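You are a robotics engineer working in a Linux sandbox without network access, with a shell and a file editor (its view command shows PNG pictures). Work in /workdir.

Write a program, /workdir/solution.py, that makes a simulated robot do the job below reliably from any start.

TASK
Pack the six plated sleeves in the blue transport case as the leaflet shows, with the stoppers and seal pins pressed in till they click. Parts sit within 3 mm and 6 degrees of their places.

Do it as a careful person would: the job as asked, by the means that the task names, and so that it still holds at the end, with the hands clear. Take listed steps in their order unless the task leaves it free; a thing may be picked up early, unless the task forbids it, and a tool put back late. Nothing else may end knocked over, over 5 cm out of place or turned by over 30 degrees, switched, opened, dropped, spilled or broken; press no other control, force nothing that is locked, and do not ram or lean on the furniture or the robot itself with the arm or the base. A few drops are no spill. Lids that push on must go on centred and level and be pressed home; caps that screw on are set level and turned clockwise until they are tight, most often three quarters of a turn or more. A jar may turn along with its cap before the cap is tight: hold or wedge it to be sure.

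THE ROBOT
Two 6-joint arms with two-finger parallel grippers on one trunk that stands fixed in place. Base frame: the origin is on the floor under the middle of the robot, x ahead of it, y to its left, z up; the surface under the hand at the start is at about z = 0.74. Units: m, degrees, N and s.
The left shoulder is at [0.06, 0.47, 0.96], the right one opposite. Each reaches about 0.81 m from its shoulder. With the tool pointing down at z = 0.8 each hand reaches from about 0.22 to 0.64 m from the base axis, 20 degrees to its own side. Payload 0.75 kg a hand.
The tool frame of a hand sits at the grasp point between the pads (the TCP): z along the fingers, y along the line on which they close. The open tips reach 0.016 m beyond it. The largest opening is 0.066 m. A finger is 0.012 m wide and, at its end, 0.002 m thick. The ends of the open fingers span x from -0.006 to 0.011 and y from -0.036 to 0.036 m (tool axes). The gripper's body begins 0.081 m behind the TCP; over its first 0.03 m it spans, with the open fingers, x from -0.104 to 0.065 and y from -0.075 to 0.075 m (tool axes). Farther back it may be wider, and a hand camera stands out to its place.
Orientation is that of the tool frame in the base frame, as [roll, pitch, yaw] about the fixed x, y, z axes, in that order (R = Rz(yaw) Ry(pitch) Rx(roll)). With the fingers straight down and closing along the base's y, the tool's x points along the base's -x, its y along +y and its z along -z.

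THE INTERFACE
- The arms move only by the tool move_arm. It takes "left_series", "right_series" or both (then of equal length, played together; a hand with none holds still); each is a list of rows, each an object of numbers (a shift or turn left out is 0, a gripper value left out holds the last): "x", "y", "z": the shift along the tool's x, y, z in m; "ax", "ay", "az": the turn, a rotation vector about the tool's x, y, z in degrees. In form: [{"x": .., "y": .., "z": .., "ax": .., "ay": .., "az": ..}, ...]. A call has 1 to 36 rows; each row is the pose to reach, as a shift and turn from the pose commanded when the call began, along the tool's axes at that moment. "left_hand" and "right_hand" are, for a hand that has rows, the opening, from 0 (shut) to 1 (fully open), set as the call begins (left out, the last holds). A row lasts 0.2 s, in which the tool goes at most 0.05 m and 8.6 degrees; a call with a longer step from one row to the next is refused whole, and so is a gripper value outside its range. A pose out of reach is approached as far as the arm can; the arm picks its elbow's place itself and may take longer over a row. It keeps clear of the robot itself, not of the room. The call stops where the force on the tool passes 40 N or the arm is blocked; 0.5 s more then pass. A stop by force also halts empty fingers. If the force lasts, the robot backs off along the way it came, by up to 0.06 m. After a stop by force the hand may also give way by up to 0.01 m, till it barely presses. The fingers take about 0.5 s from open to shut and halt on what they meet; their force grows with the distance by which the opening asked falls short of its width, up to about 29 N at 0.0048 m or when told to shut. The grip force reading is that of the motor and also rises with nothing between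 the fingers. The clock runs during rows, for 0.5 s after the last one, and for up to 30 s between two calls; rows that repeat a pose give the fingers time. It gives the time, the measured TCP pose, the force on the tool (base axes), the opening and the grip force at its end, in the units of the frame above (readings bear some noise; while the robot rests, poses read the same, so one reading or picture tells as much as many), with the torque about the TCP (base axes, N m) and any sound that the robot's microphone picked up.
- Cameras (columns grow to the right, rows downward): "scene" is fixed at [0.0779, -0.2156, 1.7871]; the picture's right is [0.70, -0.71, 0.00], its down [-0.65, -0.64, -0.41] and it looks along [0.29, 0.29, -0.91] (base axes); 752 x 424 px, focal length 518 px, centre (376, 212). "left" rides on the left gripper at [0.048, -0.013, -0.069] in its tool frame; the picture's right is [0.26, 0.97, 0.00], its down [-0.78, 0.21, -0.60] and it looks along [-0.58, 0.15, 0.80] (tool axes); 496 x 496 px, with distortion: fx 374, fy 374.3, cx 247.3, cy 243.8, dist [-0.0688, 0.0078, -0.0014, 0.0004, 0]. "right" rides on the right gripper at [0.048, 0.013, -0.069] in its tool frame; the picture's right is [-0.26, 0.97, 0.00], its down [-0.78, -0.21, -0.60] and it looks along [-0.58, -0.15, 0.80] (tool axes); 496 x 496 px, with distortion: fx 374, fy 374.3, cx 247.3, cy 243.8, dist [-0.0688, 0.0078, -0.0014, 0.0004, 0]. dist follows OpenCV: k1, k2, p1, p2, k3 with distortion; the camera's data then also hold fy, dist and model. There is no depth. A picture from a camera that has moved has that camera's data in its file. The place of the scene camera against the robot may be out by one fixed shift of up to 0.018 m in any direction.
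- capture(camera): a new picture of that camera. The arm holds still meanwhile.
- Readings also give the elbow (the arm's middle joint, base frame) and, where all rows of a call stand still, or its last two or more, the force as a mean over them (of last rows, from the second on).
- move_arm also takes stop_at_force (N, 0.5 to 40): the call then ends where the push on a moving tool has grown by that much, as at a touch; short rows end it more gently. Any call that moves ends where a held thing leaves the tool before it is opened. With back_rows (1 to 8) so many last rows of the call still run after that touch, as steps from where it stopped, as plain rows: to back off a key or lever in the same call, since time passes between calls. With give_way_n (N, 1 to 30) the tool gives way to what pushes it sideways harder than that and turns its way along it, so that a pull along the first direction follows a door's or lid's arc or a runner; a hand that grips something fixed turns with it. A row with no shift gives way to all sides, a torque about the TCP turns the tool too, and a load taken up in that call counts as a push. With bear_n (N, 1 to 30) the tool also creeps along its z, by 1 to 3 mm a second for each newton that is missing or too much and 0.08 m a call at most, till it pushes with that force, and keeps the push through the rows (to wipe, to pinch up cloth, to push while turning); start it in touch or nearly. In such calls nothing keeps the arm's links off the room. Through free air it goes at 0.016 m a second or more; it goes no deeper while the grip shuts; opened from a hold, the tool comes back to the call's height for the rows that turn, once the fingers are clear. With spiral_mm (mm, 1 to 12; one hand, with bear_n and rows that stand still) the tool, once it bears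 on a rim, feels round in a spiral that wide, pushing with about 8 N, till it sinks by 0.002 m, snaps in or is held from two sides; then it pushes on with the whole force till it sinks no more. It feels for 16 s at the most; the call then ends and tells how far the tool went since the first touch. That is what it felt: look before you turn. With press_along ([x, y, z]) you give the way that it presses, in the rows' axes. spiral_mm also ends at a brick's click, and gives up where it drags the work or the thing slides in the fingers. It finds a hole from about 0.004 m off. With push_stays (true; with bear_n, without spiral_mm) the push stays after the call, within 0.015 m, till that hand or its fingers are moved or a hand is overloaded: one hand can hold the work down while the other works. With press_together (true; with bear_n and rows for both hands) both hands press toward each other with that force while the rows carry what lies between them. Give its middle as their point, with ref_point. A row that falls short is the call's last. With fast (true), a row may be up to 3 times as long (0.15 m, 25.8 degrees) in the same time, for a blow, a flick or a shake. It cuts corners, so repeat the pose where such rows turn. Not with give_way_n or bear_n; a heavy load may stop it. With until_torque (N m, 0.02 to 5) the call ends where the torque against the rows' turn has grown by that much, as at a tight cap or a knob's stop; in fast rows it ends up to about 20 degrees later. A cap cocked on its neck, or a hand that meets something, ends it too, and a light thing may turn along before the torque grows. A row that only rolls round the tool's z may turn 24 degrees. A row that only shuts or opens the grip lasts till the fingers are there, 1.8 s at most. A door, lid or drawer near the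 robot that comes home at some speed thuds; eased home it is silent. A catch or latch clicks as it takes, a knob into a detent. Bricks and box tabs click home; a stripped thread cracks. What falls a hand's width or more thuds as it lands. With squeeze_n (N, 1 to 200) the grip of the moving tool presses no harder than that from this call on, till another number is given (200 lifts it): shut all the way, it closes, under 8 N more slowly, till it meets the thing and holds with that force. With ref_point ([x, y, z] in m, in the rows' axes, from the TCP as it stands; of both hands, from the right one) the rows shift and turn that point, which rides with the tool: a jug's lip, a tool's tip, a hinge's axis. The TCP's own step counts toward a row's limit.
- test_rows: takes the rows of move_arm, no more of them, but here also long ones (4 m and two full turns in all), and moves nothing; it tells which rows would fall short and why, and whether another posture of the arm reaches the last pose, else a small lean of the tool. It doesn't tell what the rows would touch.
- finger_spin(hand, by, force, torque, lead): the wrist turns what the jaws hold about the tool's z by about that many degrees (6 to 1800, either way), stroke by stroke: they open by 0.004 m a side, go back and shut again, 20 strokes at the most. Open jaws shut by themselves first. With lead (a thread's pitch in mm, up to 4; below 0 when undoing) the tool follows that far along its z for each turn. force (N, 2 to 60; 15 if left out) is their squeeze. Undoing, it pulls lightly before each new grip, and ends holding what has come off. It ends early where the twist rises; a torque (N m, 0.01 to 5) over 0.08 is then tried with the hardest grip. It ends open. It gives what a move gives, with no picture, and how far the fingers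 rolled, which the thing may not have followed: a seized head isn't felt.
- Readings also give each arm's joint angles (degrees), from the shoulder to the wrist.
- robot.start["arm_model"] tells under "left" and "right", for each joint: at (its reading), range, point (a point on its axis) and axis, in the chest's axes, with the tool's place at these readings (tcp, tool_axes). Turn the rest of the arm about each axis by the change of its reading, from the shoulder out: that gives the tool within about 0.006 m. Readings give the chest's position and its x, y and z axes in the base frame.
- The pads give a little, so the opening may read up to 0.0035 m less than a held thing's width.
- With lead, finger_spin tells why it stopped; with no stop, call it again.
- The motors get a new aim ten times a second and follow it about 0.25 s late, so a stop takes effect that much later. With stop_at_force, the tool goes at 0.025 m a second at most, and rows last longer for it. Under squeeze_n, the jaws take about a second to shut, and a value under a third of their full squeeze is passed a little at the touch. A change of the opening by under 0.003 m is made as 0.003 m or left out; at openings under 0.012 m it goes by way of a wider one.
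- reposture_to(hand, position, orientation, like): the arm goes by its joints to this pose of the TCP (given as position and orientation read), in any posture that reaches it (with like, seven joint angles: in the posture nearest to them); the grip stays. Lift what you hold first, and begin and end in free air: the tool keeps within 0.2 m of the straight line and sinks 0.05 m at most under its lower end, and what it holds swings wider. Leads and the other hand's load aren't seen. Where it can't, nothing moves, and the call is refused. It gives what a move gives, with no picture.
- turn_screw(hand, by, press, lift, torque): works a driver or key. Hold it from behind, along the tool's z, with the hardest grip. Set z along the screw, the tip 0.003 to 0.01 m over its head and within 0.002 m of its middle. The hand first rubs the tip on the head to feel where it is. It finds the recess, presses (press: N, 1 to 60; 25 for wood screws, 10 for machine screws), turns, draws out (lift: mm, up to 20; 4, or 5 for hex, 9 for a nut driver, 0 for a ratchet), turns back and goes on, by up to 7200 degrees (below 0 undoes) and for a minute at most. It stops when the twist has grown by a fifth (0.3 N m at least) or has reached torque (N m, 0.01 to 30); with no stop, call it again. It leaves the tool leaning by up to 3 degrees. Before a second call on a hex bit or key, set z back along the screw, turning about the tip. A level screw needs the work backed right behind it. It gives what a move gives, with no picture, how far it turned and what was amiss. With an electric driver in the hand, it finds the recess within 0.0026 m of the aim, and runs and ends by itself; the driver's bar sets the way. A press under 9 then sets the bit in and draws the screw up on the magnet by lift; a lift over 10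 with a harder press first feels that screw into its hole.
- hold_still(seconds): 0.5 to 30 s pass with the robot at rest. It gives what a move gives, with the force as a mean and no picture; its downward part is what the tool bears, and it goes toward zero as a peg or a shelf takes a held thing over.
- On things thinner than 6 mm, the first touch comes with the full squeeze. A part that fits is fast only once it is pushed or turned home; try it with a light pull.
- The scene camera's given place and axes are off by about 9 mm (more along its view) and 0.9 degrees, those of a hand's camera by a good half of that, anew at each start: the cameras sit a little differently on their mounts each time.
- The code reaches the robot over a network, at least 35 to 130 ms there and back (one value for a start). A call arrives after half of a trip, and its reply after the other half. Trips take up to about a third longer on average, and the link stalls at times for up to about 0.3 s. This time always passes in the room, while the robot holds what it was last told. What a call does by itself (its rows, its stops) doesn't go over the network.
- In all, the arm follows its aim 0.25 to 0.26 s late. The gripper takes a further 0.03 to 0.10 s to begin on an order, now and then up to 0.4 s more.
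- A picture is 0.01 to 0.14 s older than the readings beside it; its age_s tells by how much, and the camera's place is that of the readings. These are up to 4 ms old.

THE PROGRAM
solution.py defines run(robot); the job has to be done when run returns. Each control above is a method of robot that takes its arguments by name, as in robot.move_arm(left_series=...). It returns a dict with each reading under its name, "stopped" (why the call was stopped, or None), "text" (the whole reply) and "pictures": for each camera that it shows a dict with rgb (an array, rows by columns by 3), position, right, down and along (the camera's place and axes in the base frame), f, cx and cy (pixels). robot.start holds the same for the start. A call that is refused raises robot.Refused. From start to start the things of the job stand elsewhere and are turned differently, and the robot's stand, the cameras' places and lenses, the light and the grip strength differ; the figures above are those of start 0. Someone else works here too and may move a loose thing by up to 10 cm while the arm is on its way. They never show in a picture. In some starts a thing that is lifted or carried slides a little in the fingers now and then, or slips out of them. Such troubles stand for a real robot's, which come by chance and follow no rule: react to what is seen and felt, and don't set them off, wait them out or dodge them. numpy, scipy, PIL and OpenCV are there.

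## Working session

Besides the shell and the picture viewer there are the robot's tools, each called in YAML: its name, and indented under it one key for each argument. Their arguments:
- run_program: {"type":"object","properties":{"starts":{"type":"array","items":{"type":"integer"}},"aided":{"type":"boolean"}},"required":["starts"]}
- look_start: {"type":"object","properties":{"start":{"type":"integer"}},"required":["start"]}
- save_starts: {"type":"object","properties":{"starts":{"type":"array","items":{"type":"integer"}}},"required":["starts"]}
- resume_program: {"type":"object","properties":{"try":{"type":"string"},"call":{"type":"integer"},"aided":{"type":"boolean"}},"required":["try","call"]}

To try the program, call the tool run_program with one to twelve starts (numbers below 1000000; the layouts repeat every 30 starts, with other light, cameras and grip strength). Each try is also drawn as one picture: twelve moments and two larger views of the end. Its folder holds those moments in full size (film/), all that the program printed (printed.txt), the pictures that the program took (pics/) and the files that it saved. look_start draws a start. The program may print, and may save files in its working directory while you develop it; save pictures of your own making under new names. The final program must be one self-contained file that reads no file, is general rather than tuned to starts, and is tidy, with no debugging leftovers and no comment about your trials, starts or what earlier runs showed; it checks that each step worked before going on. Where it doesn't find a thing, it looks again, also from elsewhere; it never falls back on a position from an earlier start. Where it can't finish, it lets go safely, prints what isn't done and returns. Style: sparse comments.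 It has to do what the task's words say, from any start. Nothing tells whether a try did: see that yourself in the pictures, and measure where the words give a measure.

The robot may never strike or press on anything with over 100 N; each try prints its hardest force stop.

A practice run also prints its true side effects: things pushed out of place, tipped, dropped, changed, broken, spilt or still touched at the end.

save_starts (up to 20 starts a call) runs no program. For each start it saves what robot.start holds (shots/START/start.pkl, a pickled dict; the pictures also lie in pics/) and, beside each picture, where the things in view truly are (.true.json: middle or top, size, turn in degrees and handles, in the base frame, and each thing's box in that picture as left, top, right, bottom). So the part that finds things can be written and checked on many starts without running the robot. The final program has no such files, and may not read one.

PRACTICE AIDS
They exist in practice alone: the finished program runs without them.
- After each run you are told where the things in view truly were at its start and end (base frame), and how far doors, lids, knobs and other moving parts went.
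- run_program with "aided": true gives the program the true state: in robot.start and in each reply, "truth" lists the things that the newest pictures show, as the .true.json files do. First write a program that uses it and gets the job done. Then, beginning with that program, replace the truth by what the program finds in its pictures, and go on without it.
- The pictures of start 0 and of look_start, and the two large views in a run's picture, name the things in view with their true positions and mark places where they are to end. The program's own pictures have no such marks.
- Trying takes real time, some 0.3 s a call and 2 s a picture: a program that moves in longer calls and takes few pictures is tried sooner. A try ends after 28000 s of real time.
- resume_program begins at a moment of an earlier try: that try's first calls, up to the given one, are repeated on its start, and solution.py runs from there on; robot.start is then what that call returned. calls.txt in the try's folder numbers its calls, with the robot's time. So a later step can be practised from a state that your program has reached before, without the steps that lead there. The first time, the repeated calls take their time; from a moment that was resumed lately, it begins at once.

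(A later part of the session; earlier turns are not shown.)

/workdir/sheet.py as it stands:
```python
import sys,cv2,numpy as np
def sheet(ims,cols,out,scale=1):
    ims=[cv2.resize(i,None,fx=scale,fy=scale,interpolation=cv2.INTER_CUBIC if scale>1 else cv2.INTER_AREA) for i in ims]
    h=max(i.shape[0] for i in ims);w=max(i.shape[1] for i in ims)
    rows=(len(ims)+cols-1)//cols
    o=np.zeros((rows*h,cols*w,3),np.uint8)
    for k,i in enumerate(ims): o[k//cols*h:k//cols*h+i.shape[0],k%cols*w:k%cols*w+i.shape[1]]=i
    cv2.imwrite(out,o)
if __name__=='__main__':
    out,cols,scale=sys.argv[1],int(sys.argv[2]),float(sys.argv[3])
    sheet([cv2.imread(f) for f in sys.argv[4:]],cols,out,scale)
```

View /workdir/v/a.png

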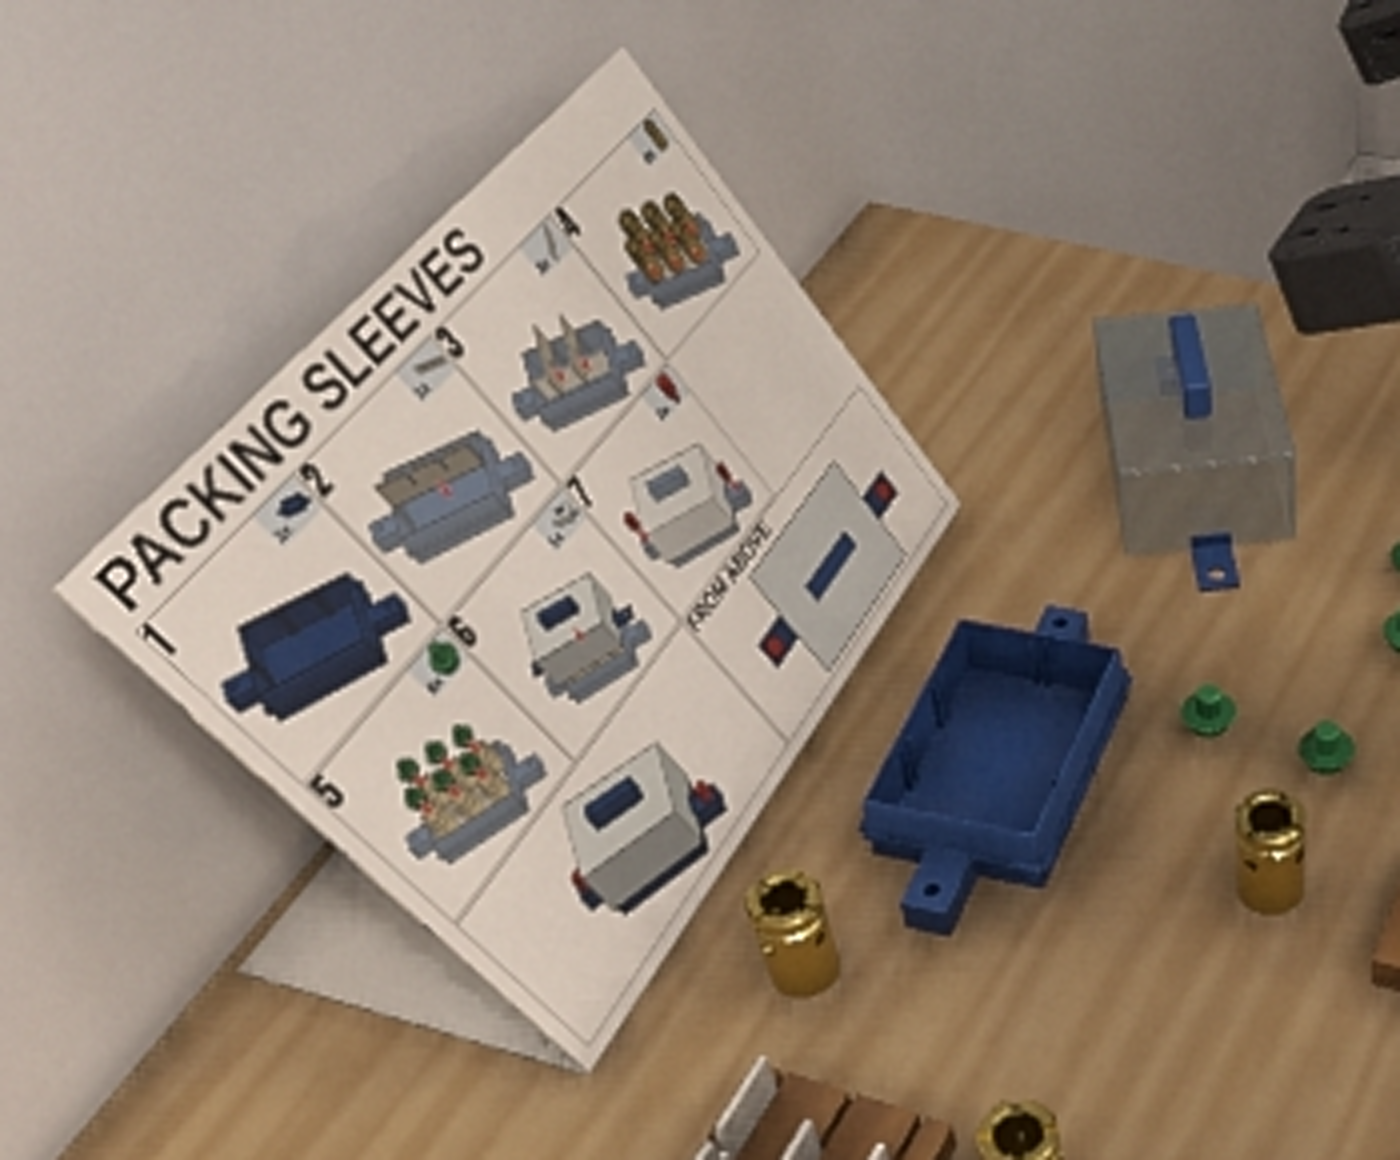

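```bash
cd /workdir; python3 - <<'E'
import pickle,json,glob,numpy as np
for i in range(30):
    s=pickle.load(open(f'/workdir/shots/{i}/start.pkl','rb'))
    out=[]
    for h in ['left','right']:
        m=s['arm_model'][h];P=np.array(m['point']);n=np.linalg.norm
        out.append((P[1].tolist(),round(n(P[3]-P[1]),4),round(n(P[5]-P[3]),4),round(n(P[5]-np.array(m['tcp'])),4)))
    T={}
    for c in ['scene','left','right']:
        for t in json.load(open(f'/workdir/shots/{i}/pics/000_{c}.true.json'))['things']:
            T[(t['name'],tuple(t['centre'][:2]))]=t['yaw']
    def d(p): return round(float(np.hypot(p[0]-.06,p[1]-.47)),2),round(float(np.hypot(p[0]-.06,p[1]+.47)),2)
    if i<2: print(out)
    g=lambda n:[k for k in T if k[0]==n]
    c=g('transport case')[0]
    print(i,'case',c[1],T[c],d(c[1]),'div',d(g('long divider')[0][1])[0],'hood',d(g('clear hood')[0][1])[1],T[g('clear hood')[0]],'sl',sorted(min(d(k[1])) for k in g('plated sleeve'))[-2:],'st',sorted(min(d(k[1])) for k in g('green stopper'))[-2:], out[0][1:]==out[1][1:])
E
python3 sheet.py v/a.png 3 1 shots/{1,4,7}/pics/000_left.png shots/{1,4,7}/pics/000_right.png
```

```text
[([0.06, 0.47, 0.0], np.float64(0.3059), np.float64(0.3), np.float64(0.1997)), ([0.06, -0.47, 0.0], np.float64(0.3058), np.float64(0.3), np.float64(0.1998))]
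0 case (0.47, 0.047) -92.0 (0.59, 0.66) div 0.58 hood 0.36 -105.0 sl [0.46, 0.64] st [0.47, 0.52] False
[([0.06, 0.47, 0.0], np.float64(0.3059), np.float64(0.2999), np.float64(0.1998)), ([0.06, -0.47, 0.0], np.float64(0.3058), np.float64(0.3001), np.float64(0.1997))]
1 case (0.589, -0.048) -86.0 (0.74, 0.68) div 0.59 hood 0.54 118.0 sl [0.58, 0.68] st [0.52, 0.56] False
2 case (0.506, 0.115) -39.0 (0.57, 0.74) div 0.56 hood 0.6 -128.0 sl [0.42, 0.62] st [0.71, 0.72] False
3 case (0.556, 0.004) 85.0 (0.68, 0.69) div 0.62 hood 0.61 159.0 sl [0.45, 0.53] st [0.52, 0.6] True
4 case (0.512, -0.071) -168.0 (0.7, 0.6) div 0.58 hood 0.63 25.0 sl [0.51, 0.65] st [0.45, 0.5] False
5 case (0.545, 0.001) 88.0 (0.67, 0.68) div 0.55 hood 0.56 -90.0 sl [0.51, 0.63] st [0.45, 0.52] True
6 case (0.556, 0.001) -92.0 (0.68, 0.68) div 0.65 hood 0.49 117.0 sl [0.69, 0.73] st [0.55, 0.69] False
7 case (0.498, 0.08) 85.0 (0.59, 0.7) div 0.57 hood 0.61 -52.0 sl [0.57, 0.6] st [0.57, 0.66] False
8 case (0.462, -0.029) 104.0 (0.64, 0.6) div 0.6 hood 0.54 -94.0 sl [0.5, 0.69] st [0.46, 0.66] False
9 case (0.461, 0.087) -92.0 (0.55, 0.69) div 0.58 hood 0.67 -47.0 sl [0.35, 0.63] st [0.61, 0.68] True
10 case (0.556, 0.083) -90.0 (0.63, 0.74) div 0.65 hood 0.71 90.0 sl [0.5, 0.56] st [0.54, 0.61] False
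11 case (0.458, -0.016) -95.0 (0.63, 0.6) div 0.59 hood 0.56 -91.0 sl [0.52, 0.7] st [0.62, 0.72] False
12 case (0.5, 0.13) -90.0 (0.56, 0.74) div 0.53 hood 0.59 -101.0 sl [0.57, 0.69] st [0.49, 0.66] False
13 case (0.531, 0.008) -169.0 (0.66, 0.67) div 0.55 hood 0.55 -50.0 sl [0.52, 0.65] st [0.45, 0.52] False
14 case (0.538, 0.028) 22.0 (0.65, 0.69) div 0.59 hood 0.53 85.0 sl [0.38, 0.55] st [0.56, 0.61] True
15 case (0.527, 0.06) 155.0 (0.62, 0.71) div 0.5 hood 0.52 18.0 sl [0.46, 0.46] st [0.51, 0.56] False
16 case (0.619, 0.07) 94.0 (0.69, 0.78) div 0.59 hood 0.67 -96.0 sl [0.51, 0.58] st [0.59, 0.61] False
17 case (0.564, -0.037) -51.0 (0.71, 0.66) div 0.58 hood 0.56 171.0 sl [0.43, 0.48] st [0.53, 0.54] False
18 case (0.471, 0.046) -89.0 (0.59, 0.66) div 0.58 hood 0.57 -84.0 sl [0.5, 0.74] st [0.46, 0.68] False
19 case (0.503, -0.025) -93.0 (0.66, 0.63) div 0.6 hood 0.45 68.0 sl [0.66, 0.66] st [0.65, 0.73] False
20 case (0.522, 0.009) -86.0 (0.65, 0.67) div 0.6 hood 0.54 7.0 sl [0.45, 0.66] st [0.5, 0.56] False
21 case (0.5, 0.03) -90.0 (0.62, 0.67) div 0.53 hood 0.62 151.0 sl [0.54, 0.7] st [0.68, 0.68] True
22 case (0.514, 0.075) -4.0 (0.6, 0.71) div 0.55 hood 0.54 -90.0 sl [0.52, 0.62] st [0.44, 0.5] True
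23 case (0.471, -0.032) -94.0 (0.65, 0.6) div 0.61 hood 0.52 77.0 sl [0.41, 0.44] st [0.62, 0.66] False
24 case (0.521, 0.015) -180.0 (0.65, 0.67) div 0.62 hood 0.52 -110.0 sl [0.48, 0.51] st [0.48, 0.59] False
25 case (0.5, 0.13) -90.0 (0.56, 0.74) div 0.5 hood 0.57 100.0 sl [0.66, 0.7] st [0.56, 0.67] False
26 case (0.513, 0.13) -89.0 (0.57, 0.75) div 0.53 hood 0.54 -158.0 sl [0.41, 0.53] st [0.71, 0.73] False
27 case (0.524, 0.015) -5.0 (0.65, 0.67) div 0.57 hood 0.6 -95.0 sl [0.5, 0.59] st [0.49, 0.54] True
28 case (0.5, -0.22) -90.0 (0.82, 0.51) div 0.69 hood 0.43 -58.0 sl [0.62, 0.65] st [0.36, 0.59] False
29 case (0.513, -0.146) -91.0 (0.76, 0.56) div 0.65 hood 0.45 -3.0 sl [0.54, 0.54] st [0.47, 0.58] False
```

View /workdir/v/a.png

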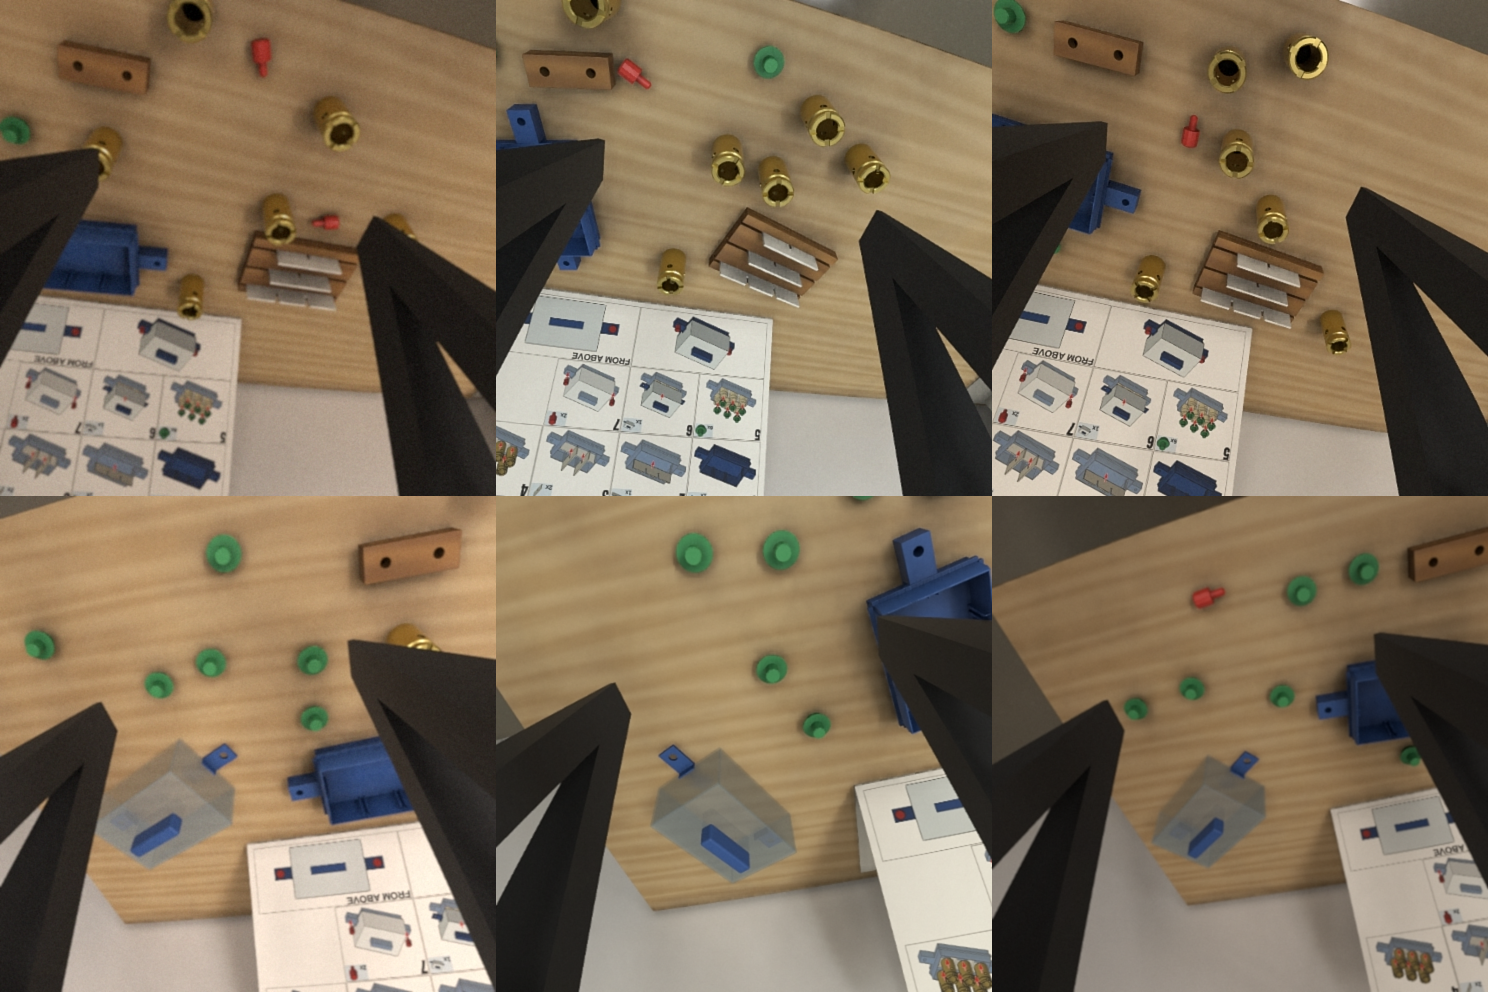

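```bash
cd /workdir; mkdir -p src; cat > src/xlib.py <<'E'
import numpy as np, pickle, json
from scipy.spatial.transform import Rotation as Rot
def rpy(o): return Rot.from_euler('xyz',o,degrees=True).as_matrix()
def rv(v): return Rot.from_rotvec(v,degrees=True).as_matrix()
def vr(R): return Rot.from_matrix(R).as_rotvec(degrees=True)
DOWN=np.diag([-1.,1,-1])
def tool(yaw=0,tilt=0,spin=0):
    return rv([0,0,yaw])@rv([0,-tilt,0])@DOWN@rv([0,0,spin])
class X:
    def __init__(s,robot):
        s.r=robot; s.last=robot.start; s.log=[]
        s.cmd={h:s.meas(h) for h in('left','right')}
        s.mount={}
        for h in s.cmd:
            p,R=s.meas(h); c=robot.start['pictures'][h]
            s.mount[h]=(R.T@(c['position']-p), R.T@np.array([c['right'],c['down'],c['along']]).T)
    def meas(s,h): return np.array(s.last[h+'_position']),rpy(s.last[h+'_orientation'])
    def rec(s,tag,r):
        d={k:v for k,v in r.items() if k!='text'}; d['text']=r['text']; d['tag']=tag; d['cmd']={h:(p.copy(),R.copy()) for h,(p,R) in s.cmd.items()}
        s.log.append(d)
    def save(s): pickle.dump(s.log,open('log.pkl','wb'))
    def go(s,h,p,R,step=0.04,ang=8,hold=0,grip=None,tag='',**kw):
        p0,R0=s.cmd[h]; p=np.array(p,float)
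        d=R0.T@(p-p0); a=vr(R0.T@R)
        n=max(1,int(np.ceil(max(np.linalg.norm(d)/step,np.linalg.norm(a)/ang))))
        rows=[dict(zip(('x','y','z','ax','ay','az'),map(float,np.r_[d,a]*min(k,n)/n))) for k in range(1,n+1+hold)]
        kw[h+'_series']=rows
        if grip is not None: kw[h+'_hand']=grip
        r=s.r.move_arm(**kw); s.last=r; s.cmd[h]=(p,R)
        pm,Rm=s.meas(h)
        print(tag,h,'t',r['time_s'],'err',np.round((pm-p)*1000,1),np.round(vr(Rm@R.T),1),'F',r[h+'_ft_force'],'w',r[h+'_grip_width'],r[h+'_grasp_force'],r['stopped'],list(r.get('pictures',{})),np.round(r[h+'_joint angles']))
        s.rec(tag,r)
        return r
    def cap(s,c,tag=''):
        r=s.r.capture(camera=c); s.rec(tag,r); return r
    def viewpose(s,h,t,d,R):
        c,C=s.mount[h]; return np.array(t)-R@(c+d*C[:,2])
    def view(s,h,t,d,R,tag=''):
        s.go(h,s.viewpose(h,t,d,R),R,tag=tag,hold=1); return s.cap(h,tag)
E
cat > src/e1.py <<'E'
def run(robot):
    x=X(robot)
    print(robot.start.keys())
    r=x.go('right',[0.30,-0.3,1.0],tool(30)); print(r['text'])
    x.view('left',[0.498,0.08,0.76],0.22,tool(-40,-10),'case')
    r=x.view('left',[0.498,0.08,0.76],0.16,tool(-40,-15),'case'); print(r['text']); print(r.keys())
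    x.view('left',[0.498,0.08,0.76],0.20,tool(-90,-10),'case')
    x.view('left',[0.498,0.08,0.76],0.20,tool(0,-10),'case')
    x.go('left',[0.45,0.25,0.92],tool(0))
    x.view('left',[0.583,0.361,0.77],0.18,tool(0,0),'div')
    x.view('left',[0.583,0.361,0.77],0.18,tool(0,25),'div')
    x.view('left',[0.583,0.361,0.77],0.18,tool(-60,0),'div')
    x.view('left',[0.411,0.287,0.78],0.17,tool(0,0),'sleeve')
    x.view('left',[0.411,0.21,0.75],0.19,tool(-40,0),'pin')
    x.go('left',[0.45,0.25,0.95],tool(0))
    x.view('left',[0.76,0.20,0.92],0.25,tool(-20,30),'leaf')
    x.view('left',[0.76,0.08,0.92],0.25,tool(-25,35),'leaf')
    x.go('left',[0.40,0.35,0.98],tool(0))
    x.view('right',[0.615,-0.213,0.78],0.22,tool(20,0),'hood')
    x.view('right',[0.615,-0.213,0.78],0.22,tool(40,20),'hood')
    x.view('right',[0.431,-0.248,0.755],0.13,tool(20,0),'stopper')
    x.view('right',[0.431,-0.248,0.755],0.15,tool(20,25),'stopper')
    x.view('right',[0.33,-0.15,0.75],0.15,tool(20,0),'pin')
    x.view('right',[0.35,0.08,0.75],0.17,tool(50,0),'block')
    x.go('right',[0.40,-0.2,0.95],tool(20))
    x.view('right',[0.76,-0.03,0.92],0.25,tool(25,35),'leaf')
    x.cap('scene')
    x.save()
E
cat src/xlib.py src/e1.py > solution.py
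```

```text
(no output)
```

run_program:
  starts: [7]
  aided: true

```text
start 7: the program ran to its end; ended at 45 s after 42 calls; force stops 0; side effects: none; picture: runs/004_start7/film.png
truly, at the start (base frame, m): transport case middle [0.498, 0.08, 0.76], turned 85.0 degrees; long divider middle [0.618, 0.357, 0.765], turned -97.0 degrees; short divider middle [0.548, 0.366, 0.765], turned -97.0 degrees; short divider middle [0.583, 0.361, 0.765], turned -97.0 degrees; plated sleeve middle [0.411, 0.287, 0.769], turned -82.0 degrees; plated sleeve middle [0.603, 0.22, 0.769], turned 131.0 degrees; plated sleeve middle [0.303, 0.322, 0.769], turned 169.0 degrees; plated sleeve middle [0.333, 0.257, 0.769], turned -135.0 degrees; plated sleeve middle [0.476, 0.346, 0.769], turned -146.0 degrees; plated sleeve middle [0.629, 0.492, 0.769], turned 75.0 degrees; clear hood middle [0.615, -0.213, 0.784], turned -52.0 degrees; green stopper middle [0.347, -0.021, 0.753], turned -166.0 degrees; green stopper middle [0.431, -0.248, 0.753], turned -1.0 degrees; green stopper middle [0.462, -0.067, 0.753], turned 79.0 degrees; green stopper middle [0.423, -0.169, 0.753], turned 120.0 degrees; green stopper middle [0.599, 0.084, 0.753], turned 23.0 degrees
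truly, at the end (base frame, m): transport case middle [0.498, 0.08, 0.76], turned 85.0 degrees; plated sleeve middle [0.411, 0.287, 0.769], turned -82.0 degrees; plated sleeve middle [0.603, 0.22, 0.769], turned 131.0 degrees; plated sleeve middle [0.303, 0.322, 0.769], turned 169.0 degrees; plated sleeve middle [0.333, 0.257, 0.769], turned -135.0 degrees; plated sleeve middle [0.476, 0.346, 0.769], turned -146.0 degrees; plated sleeve middle [0.629, 0.492, 0.769], turned 75.0 degrees; clear hood middle [0.615, -0.213, 0.784], turned -52.0 degrees; green stopper middle [0.347, -0.021, 0.753], turned -166.0 degrees; green stopper middle [0.431, -0.248, 0.753], turned -1.0 degrees; green stopper middle [0.462, -0.067, 0.753], turned 79.0 degrees; green stopper middle [0.423, -0.169, 0.753], turned 120.0 degrees; green stopper middle [0.599, 0.084, 0.753], turned 23.0 degrees; seal pin middle [0.326, -0.113, 0.749], turned 93.0 degrees; divider rack middle [0.583, 0.361, 0.749], turned -97.0 degrees; leaflet middle [0.775, 0.174, 0.873], turned -89.0 degrees
0, -1.1] w 0.066 0.1 None [] [ 42.  48.   0.  55.  -8.  85. -47.]
case left t 10.7 err [-5.4  5.1  3.8] [ 0.2 -0.7 -0. ] F [9.6, -8.9, 1.9] w 0.066 0.0 None [] [44. 55.  0. 39.  6. 93. 44.]
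 left t 12.3 err [-6.4  4.3  1.6] [-0.2  0.1  0.4] F [9.4, -5.5, -0.5] w 0.066 0.1 None [] [29. 20.  0. 90.  0. 70. 30.]
div left t 13.8 err [-11.2   3.2   5.6] [-0.6 -0.1  0.2] F [-8.5, 3.1, 1.2] w 0.066 0.0 None [] [15. 31.  0. 87.  1. 62. 15.]
div left t 15.4 err [-5.9  2.5 -1.3] [-0.6  0.2  0.1] F [8.0, -1.8, -4.0] w 0.066 0.1 None [] [ 19.  22.   0. 115. -22.  20.  38.]
div left t 18.1 err [-9.2 -0.7  5.4] [-1.1 -0.4  0.3] F [-9.6, 2.0, 0.8] w 0.066 0.1 None [] [  8.  31.   0.  85.   1.  63. -52.]
sleeve left t 20.5 err [-4.9  2.8  3.3] [-0.6 -0.2 -0.2] F [6.9, -4.9, -2.2] w 0.066 0.0 None [] [ 33.  12.   0. 118.   0.  50.  32.]
pin left t 22.3 err [-8.5  6.7  6.7] [-0.6 -0.5  0.2] F [-4.9, 3.7, 1.9] w 0.066 0.0 None [] [ 38.  15.   0. 116.   0.  49.  -1.]
 left t 23.9 err [-8.4  5.4  5.5] [-0.6 -0.8 -0.4] F [-8.1, 4.1, -2.0] w 0.066 0.1 None [] [29. 17.  0. 88.  0. 75. 29.]
leaf left t 25.6 err [-9.2  6.5  6.2] [-0.3  0.1  0.1] F [-10.4, 5.1, -1.9] w 0.066 0.1 None [] [24. 28.  0. 68. -2. 54.  5.]
leaf left t 27.0 err [-9.5  5.7  8.2] [-0.5 -0.  -0.2] F [-10.7, 8.1, -1.3] w 0.066 0.0 None [] [34. 36.  0. 58. -6. 51. 11.]
 left t 29.2 err [-6.3  3.3  3.2] [-0.8 -0.9 -0. ] F [7.5, -2.9, -0.2] w 0.066 0.1 None [] [ 19.   0.   0. 105.   0.  74.  19.]
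hood right t 31.4 err [-1.6  1.6 -1. ] [0.6 0.4 0.3] F [-10.8, -5.9, -0.5] w 0.066 0.0 None [] [28. 41.  0. 61.  1. 78.  7.]
hood right t 33.0 err [ -2.1   1.6 -10.5] [ 0.2  1.6 -0.1] F [9.1, 4.2, -3.5] w 0.066 0.1 None [] [ 21.  27.   0.  97.  11.  39. -26.]
stopper right t 34.6 err [2.  4.7 3.9] [ 0.9 -0.4  0. ] F [-0.4, 0.3, 2.7] w 0.066 0.1 None [] [ 33.  27.   0. 106.   1.  46.  12.]
stopper right t 36.5 err [ 0.9  1.8 -2.7] [ 0.3  0.4 -0.6] F [5.2, 4.0, -4.1] w 0.066 0.1 None [] [ 38.  19.   0. 132. -50.   9.  67.]
pin right t 38.2 err [-2.3 -0.6  2.2] [ 0.4 -0.1  0.1] F [-3.9, -5.9, 1.9] w 0.066 0.0 None [] [ 54.  23.   0. 111.   0.  46.  34.]
block right t 40.2 err [-0.4 -0.8  2.1] [ 0.1 -0.1 -0.1] F [-7.3, -14.8, 0.7] w 0.066 0.0 None [] [64. 56.  0. 46. -0. 78. 14.]
 right t 42.4 err [ 1.8  1.8 -6.1] [ 0.1  0.4 -0.2] F [8.1, 6.5, -0.8] w 0.066 0.1 None [] [38. 18.  0. 88.  0. 74. 18.]
leaf right t 44.6 err [-2.6  2.9 -0.5] [ 0.4  0.6 -0. ] F [-15.1, -11.2, -2.8] w 0.066 0.1 None [] [38. 50.  0. 34. -8. 62. 15.]
```

```bash
cd /workdir; ls runs/004_start7 runs/004_start7/pics | head -70 | tr '\n' ' '; head -c 3500 runs/004_start7/printed.txt; cd runs/004_start7/pics; f=($(ls *.png | grep -v ^000)); python3 /workdir/sheet.py /workdir/v/a.png 3 1 ${f[@]:0:9}; python3 /workdir/sheet.py /workdir/v/b.png 3 1 ${f[@]:9:9}
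```

```text
runs/004_start7: calls.txt film film.png log.pkl pics printed.txt solution.py  runs/004_start7/pics: 000_left.json 000_left.png 000_right.json 000_right.png 000_scene.json 000_scene.png 003_left.json 003_left.png 006_left.json 006_left.png 008_left.json 008_left.png 011_left.json 011_left.png 014_left.json 014_left.png 016_left.json 016_left.png 019_left.json 019_left.png 021_left.json 021_left.png 023_left.json 023_left.png 027_left.json 027_left.png 029_left.json 029_left.png 033_right.json 033_right.png 035_right.json 035_right.png 038_right.json 038_right.png 040_right.json 040_right.png 042_right.json 042_right.png 045_right.json 045_right.png 048_right.json 048_right.png 049_scene.json 049_scene.png dict_keys(['stopped', 'text', 'time_s', 'left_position', 'left_orientation', 'left_ft_force', 'left_moment', 'left_grip_width', 'left_grasp_force', 'left_joint angles', 'left_elbow', 'right_position', 'right_orientation', 'right_ft_force', 'right_moment', 'right_grip_width', 'right_grasp_force', 'right_joint angles', 'right_elbow', 'chest position', 'chest axes', 'truth', 'pictures', 'arm_model'])
 right t 2.0 err [ 2.9  1.  -1.4] [ 0.3  0.4 -0.2] F [5.7, 4.2, 1.4] w 0.066 0.0 None [] [ 35. -10.   0. 113.   0.  77.   5.]
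time_s: 2.0
left_position: [0.3246, 0.2627, 1.0755]
left_orientation: [179.6, -0.7, -180.0]
left_ft_force: [2.8, -2.7, 2.7]
left_moment: [0.18, 0.1, 0.0]
left_grip_width: 0.066
left_grasp_force: 0.1
left_joint angles: [38.0, -3.9, 0.0, 91.7, 0.1, 93.0, 37.9]
left_elbow: [0.0909, 0.446, 1.2631]
right_position: [0.3029, -0.299, 0.9986]
right_orientation: [179.5, -0.2, -150.2]
right_ft_force: [5.7, 4.2, 1.4]
right_moment: [-0.14, 0.07, 0.02]
right_grip_width: 0.066
right_grasp_force: 0.0
right_joint angles: [34.8, -10.2, 0.0, 113.2, 0.5, 77.2, 4.9]
right_elbow: [0.0642, -0.4669, 1.266]
right joints allow a turn about the tool's z of: [170.0, -180.0]
chest position: [-0.0001, -0.0001, 0.9601]
chest axes: [[1.0, 0.0, 0.0], [0.0, 1.0, 0.0], [0.0, 0.0, 1.0]]
case left t 4.1 err [-0.9  2.1  0.4] [0.3 0.3 0.2] F [-13.3, 12.0, -1.5] w 0.066 0.1 None [] [44. 49.  0. 48.  1. 93.  4.]
case left t 5.3 err [-7.6  2.5  9.1] [-0.4 -0.7 -0.2] F [-6.4, 5.9, 0.6] w 0.066 0.0 None [] [ 43.  70.   0.  16.   1. 108.   3.]
taken
dict_keys(['stopped', 'text', 'taken', 'truth', 'pictures'])
case left t 7.5 err [-9.1  2.4 -3.1] [ 0.2  0.2 -0.1] F [13.4, -13.0, -1.1] w 0.066 0.1 None [] [ 42.  48.   0.  55.  -8.  85. -47.]
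case left t 10.7 err [-5.4  5.1  3.8] [ 0.2 -0.7 -0. ] F [9.6, -8.9, 1.9] w 0.066 0.0 None [] [44. 55.  0. 39.  6. 93. 44.]
 left t 12.3 err [-6.4  4.3  1.6] [-0.2  0.1  0.4] F [9.4, -5.5, -0.5] w 0.066 0.1 None [] [29. 20.  0. 90.  0. 70. 30.]
div left t 13.8 err [-11.2   3.2   5.6] [-0.6 -0.1  0.2] F [-8.5, 3.1, 1.2] w 0.066 0.0 None [] [15. 31.  0. 87.  1. 62. 15.]
div left t 15.4 err [-5.9  2.5 -1.3] [-0.6  0.2  0.1] F [8.0, -1.8, -4.0] w 0.066 0.1 None [] [ 19.  22.   0. 115. -22.  20.  38.]
div left t 18.1 err [-9.2 -0.7  5.4] [-1.1 -0.4  0.3] F [-9.6, 2.0, 0.8] w 0.066 0.1 None [] [  8.  31.   0.  85.   1.  63. -52.]
sleeve left t 20.5 err [-4.9  2.8  3.3] [-0.6 -0.2 -0.2] F [6.9, -4.9, -2.2] w 0.066 0.0 None [] [ 33.  12.   0. 118.   0.  50.  32.]
pin left t 22.3 err [-8.5  6.7  6.7] [-0.6 -0.5  0.2] F [-4.9, 3.7, 1.9] w 0.066 0.0 None [] [ 38.  15.   0. 116.   0.  49.  -1.]
 left t 23.9 err [-8.4  5.4  5.5] [-0.6 -0.8 -0.4] F [-8.1, 4.1, -2.0] w 0.066 0.1 None [] [29. 17.  0. 88.  0. 75. 29.]
leaf left t 25.6 err [-9.2  6.5  6.2] [-0.3  0.1  0.1] F [-10.4, 5.1, -1.9] w 0.066 0.1 None [] [24. 28.  0. 68. -2. 54.  5.]
leaf left t 27.0 err [-9.5  5.7  8.2] [-0.5 -0.  -0.2] F [-10.7, 8.1, -1.3] w 0.066 0.0 None [] [34. 36.  0. 58. -6. 51. 11.]
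 left t 29.2 err [-6.3  3.3  3.2] [-0.8 -0.9 -0. ] F [7.5, -2.9, -0.2] w 0.066 0.1 None [] [ 19.   0.   0. 105.   0.  74.  19.]
hood right t 31.4 err [-1.6  1.6 -1. ] [0.6 0.4 0.3] F [-10.8, -5.9, -0.5] w 0.066 0.0 None [] [28. 41.  0. 61.  1. 78.  7.]
hood right t 33.0 err [ -2.1   1.6 -10.5] [ 0.2  1.6 -0.1] F [9.1, 4.2, -3.5] w 0.066 0.1 None [] [ 21.  27.   0.  97.  11.  39. -26.]
stopper right t 34.6 err [2.  4.7 3.9] [ 0.9 -0.4  0. ] F [-0.4, 0.3, 2.7] w 0.066 0.1 None [] [ 33. 
```

View /workdir/v/a.png

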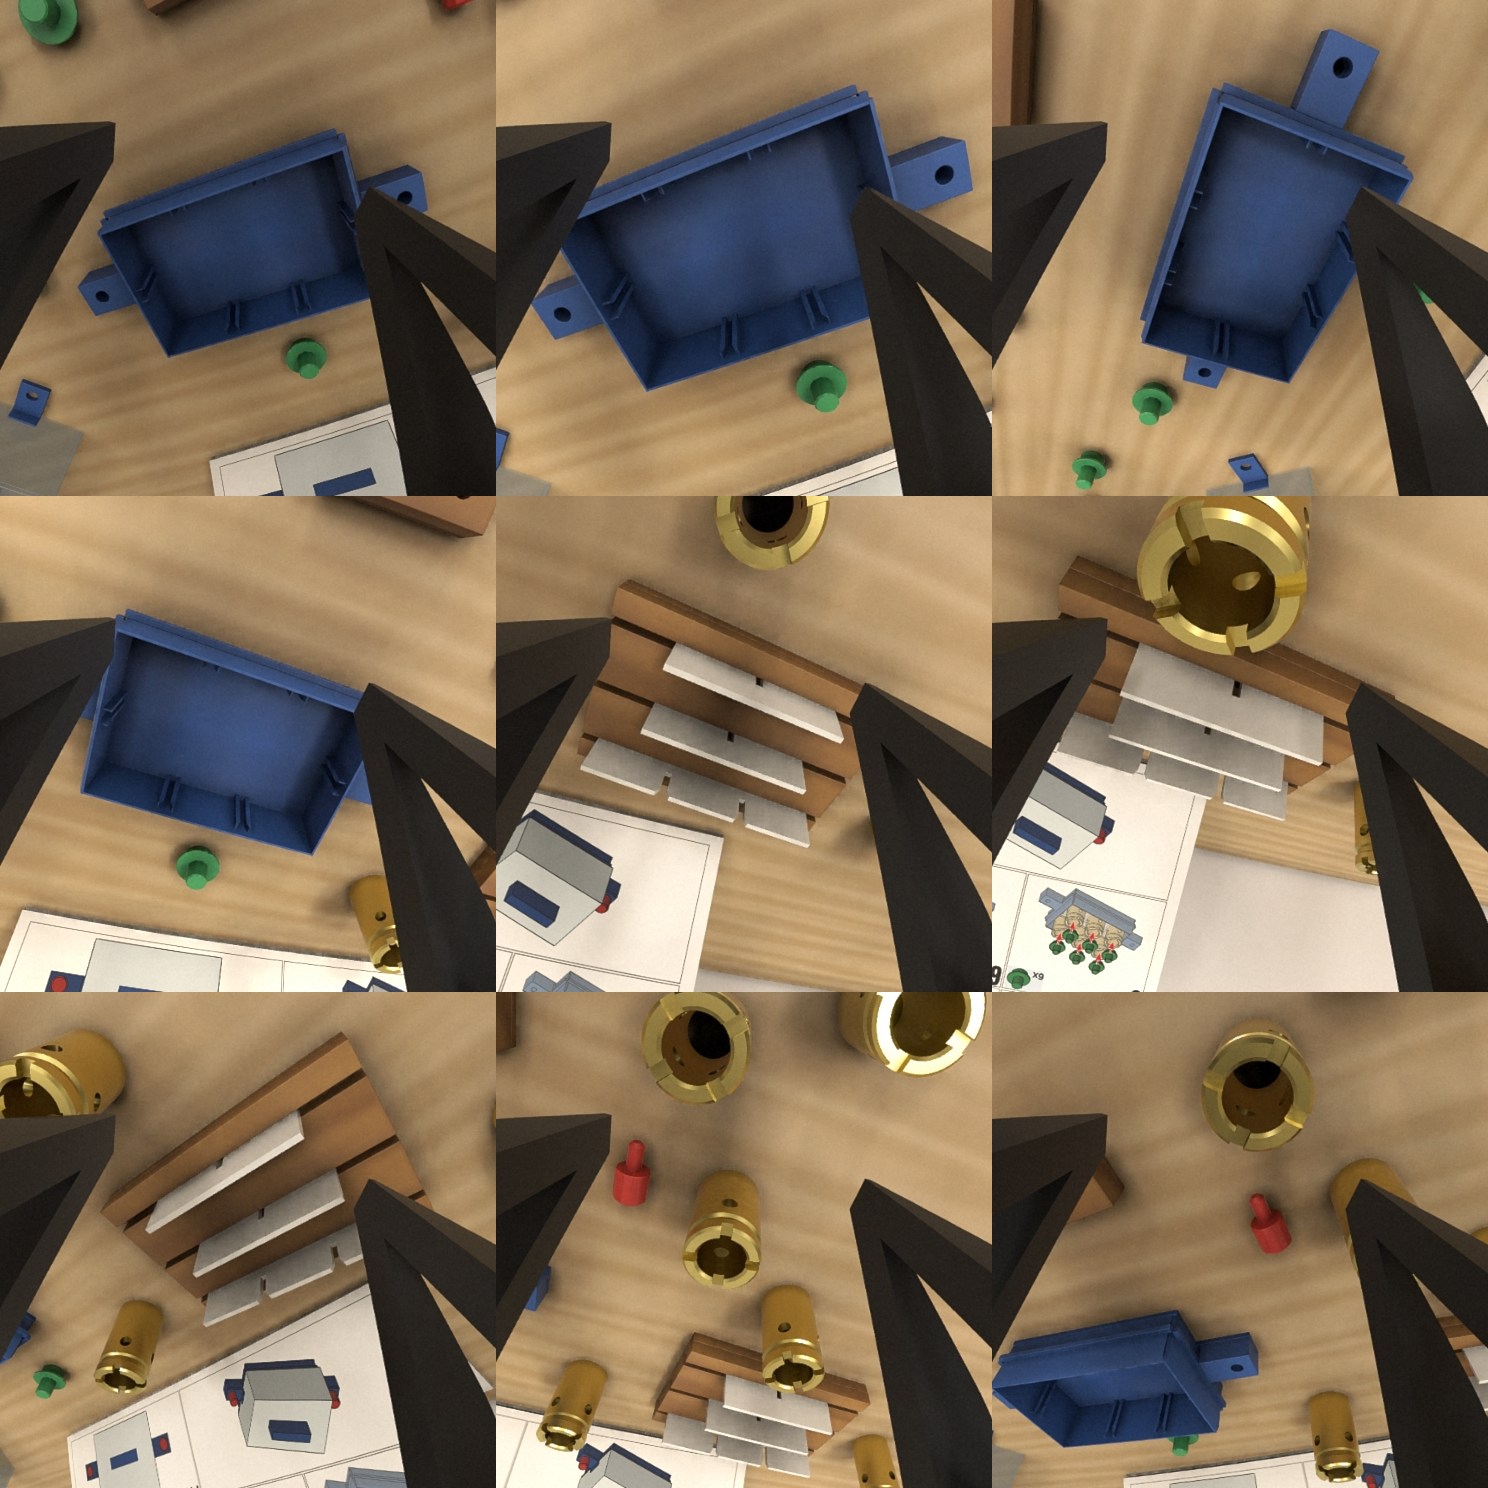

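View /workdir/v/b.png

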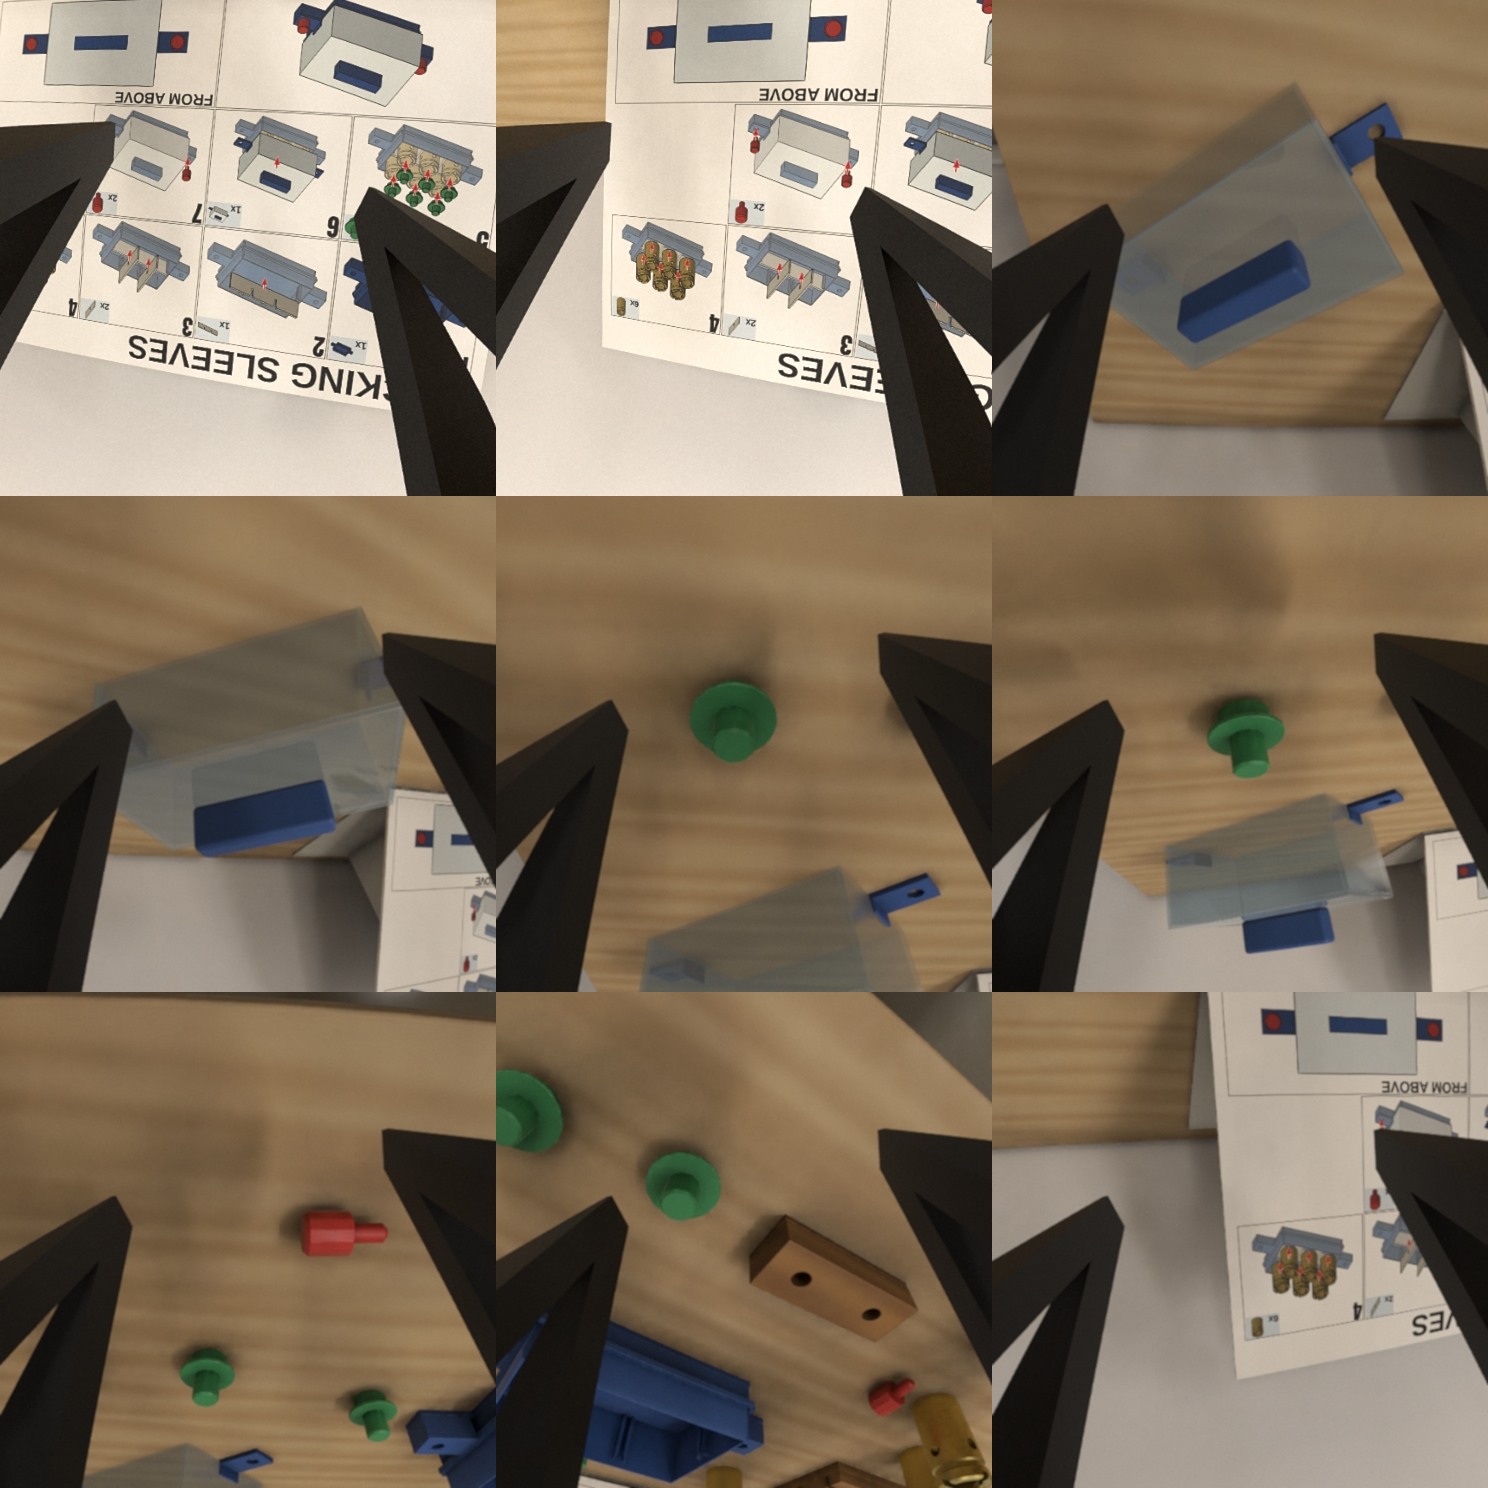

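```bash
cd /workdir; python3 - <<'E'
import cv2,pickle,numpy as np
a=cv2.imread('runs/004_start7/pics/027_left.png')[::-1,::-1][130:496]
b=cv2.imread('runs/004_start7/pics/029_left.png')[::-1,::-1][130:496]
cv2.imwrite('v/a.png',cv2.resize(np.vstack([a[:270],b[20:290]]),None,fx=2.6,fy=2.6,interpolation=cv2.INTER_CUBIC))
L=pickle.load(open('runs/004_start7/log.pkl','rb'))
seen={}
for d in L:
    if 'truth' in d:
        tr=d['truth']
        if isinstance(tr,dict): tr=tr.get('things',tr)
        for t in tr:
            seen[(t['name'],tuple(t['centre']))]=t
for k,t in seen.items():
    if k[0] not in('plated sleeve','green stopper'): print(t)
print([ (d['tag'],'truth' in d) for d in L][:6])
E
cat runs/004_start7/calls.txt | head -8 | cut -c1-200
```

```text
{'name': 'transport case', 'centre': [0.498, 0.08, 0.76], 'size': [0.218, 0.101, 0.04], 'yaw': 85.0, 'tilt': 0, 'foot_top_z': [0.74, 0.78]}
{'name': 'long divider', 'centre': [0.618, 0.357, 0.765], 'size': [0.131, 0.003, 0.034], 'yaw': -97.0, 'tilt': 0, 'foot_top_z': [0.748, 0.782]}
{'name': 'short divider', 'centre': [0.548, 0.366, 0.765], 'size': [0.086, 0.003, 0.034], 'yaw': -97.0, 'tilt': 0, 'foot_top_z': [0.748, 0.782]}
{'name': 'short divider', 'centre': [0.583, 0.361, 0.765], 'size': [0.086, 0.003, 0.034], 'yaw': -97.0, 'tilt': 0, 'foot_top_z': [0.748, 0.782]}
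{'name': 'clear hood', 'centre': [0.615, -0.213, 0.784], 'size': [0.218, 0.1, 0.088], 'yaw': -52.0, 'tilt': 0, 'foot_top_z': [0.74, 0.828]}
{'name': 'seal pin', 'centre': [0.326, -0.113, 0.749], 'size': [0.018, 0.018, 0.033], 'yaw': 93.0, 'tilt': 90, 'foot_top_z': [0.74, 0.758]}
{'name': 'divider rack', 'centre': [0.583, 0.361, 0.749], 'size': [0.15, 0.1, 0.018], 'yaw': -97.0, 'tilt': 0, 'foot_top_z': [0.74, 0.758]}
{'name': 'leaflet', 'centre': [0.775, 0.174, 0.873], 'size': [0.42, 0.193, 0.265], 'yaw': -89.0, 'tilt': 0, 'foot_top_z': [0.74, 1.005]}
[('', True), ('case', True), ('case', True), ('case', True), ('case', True), ('case', True)]
1 2.0 s move_arm
2 4.1 s move_arm
3 4.2 s capture
4 5.3 s move_arm
5 5.3 s capture
6 7.5 s move_arm
7 7.5 s capture
8 10.7 s move_arm
```

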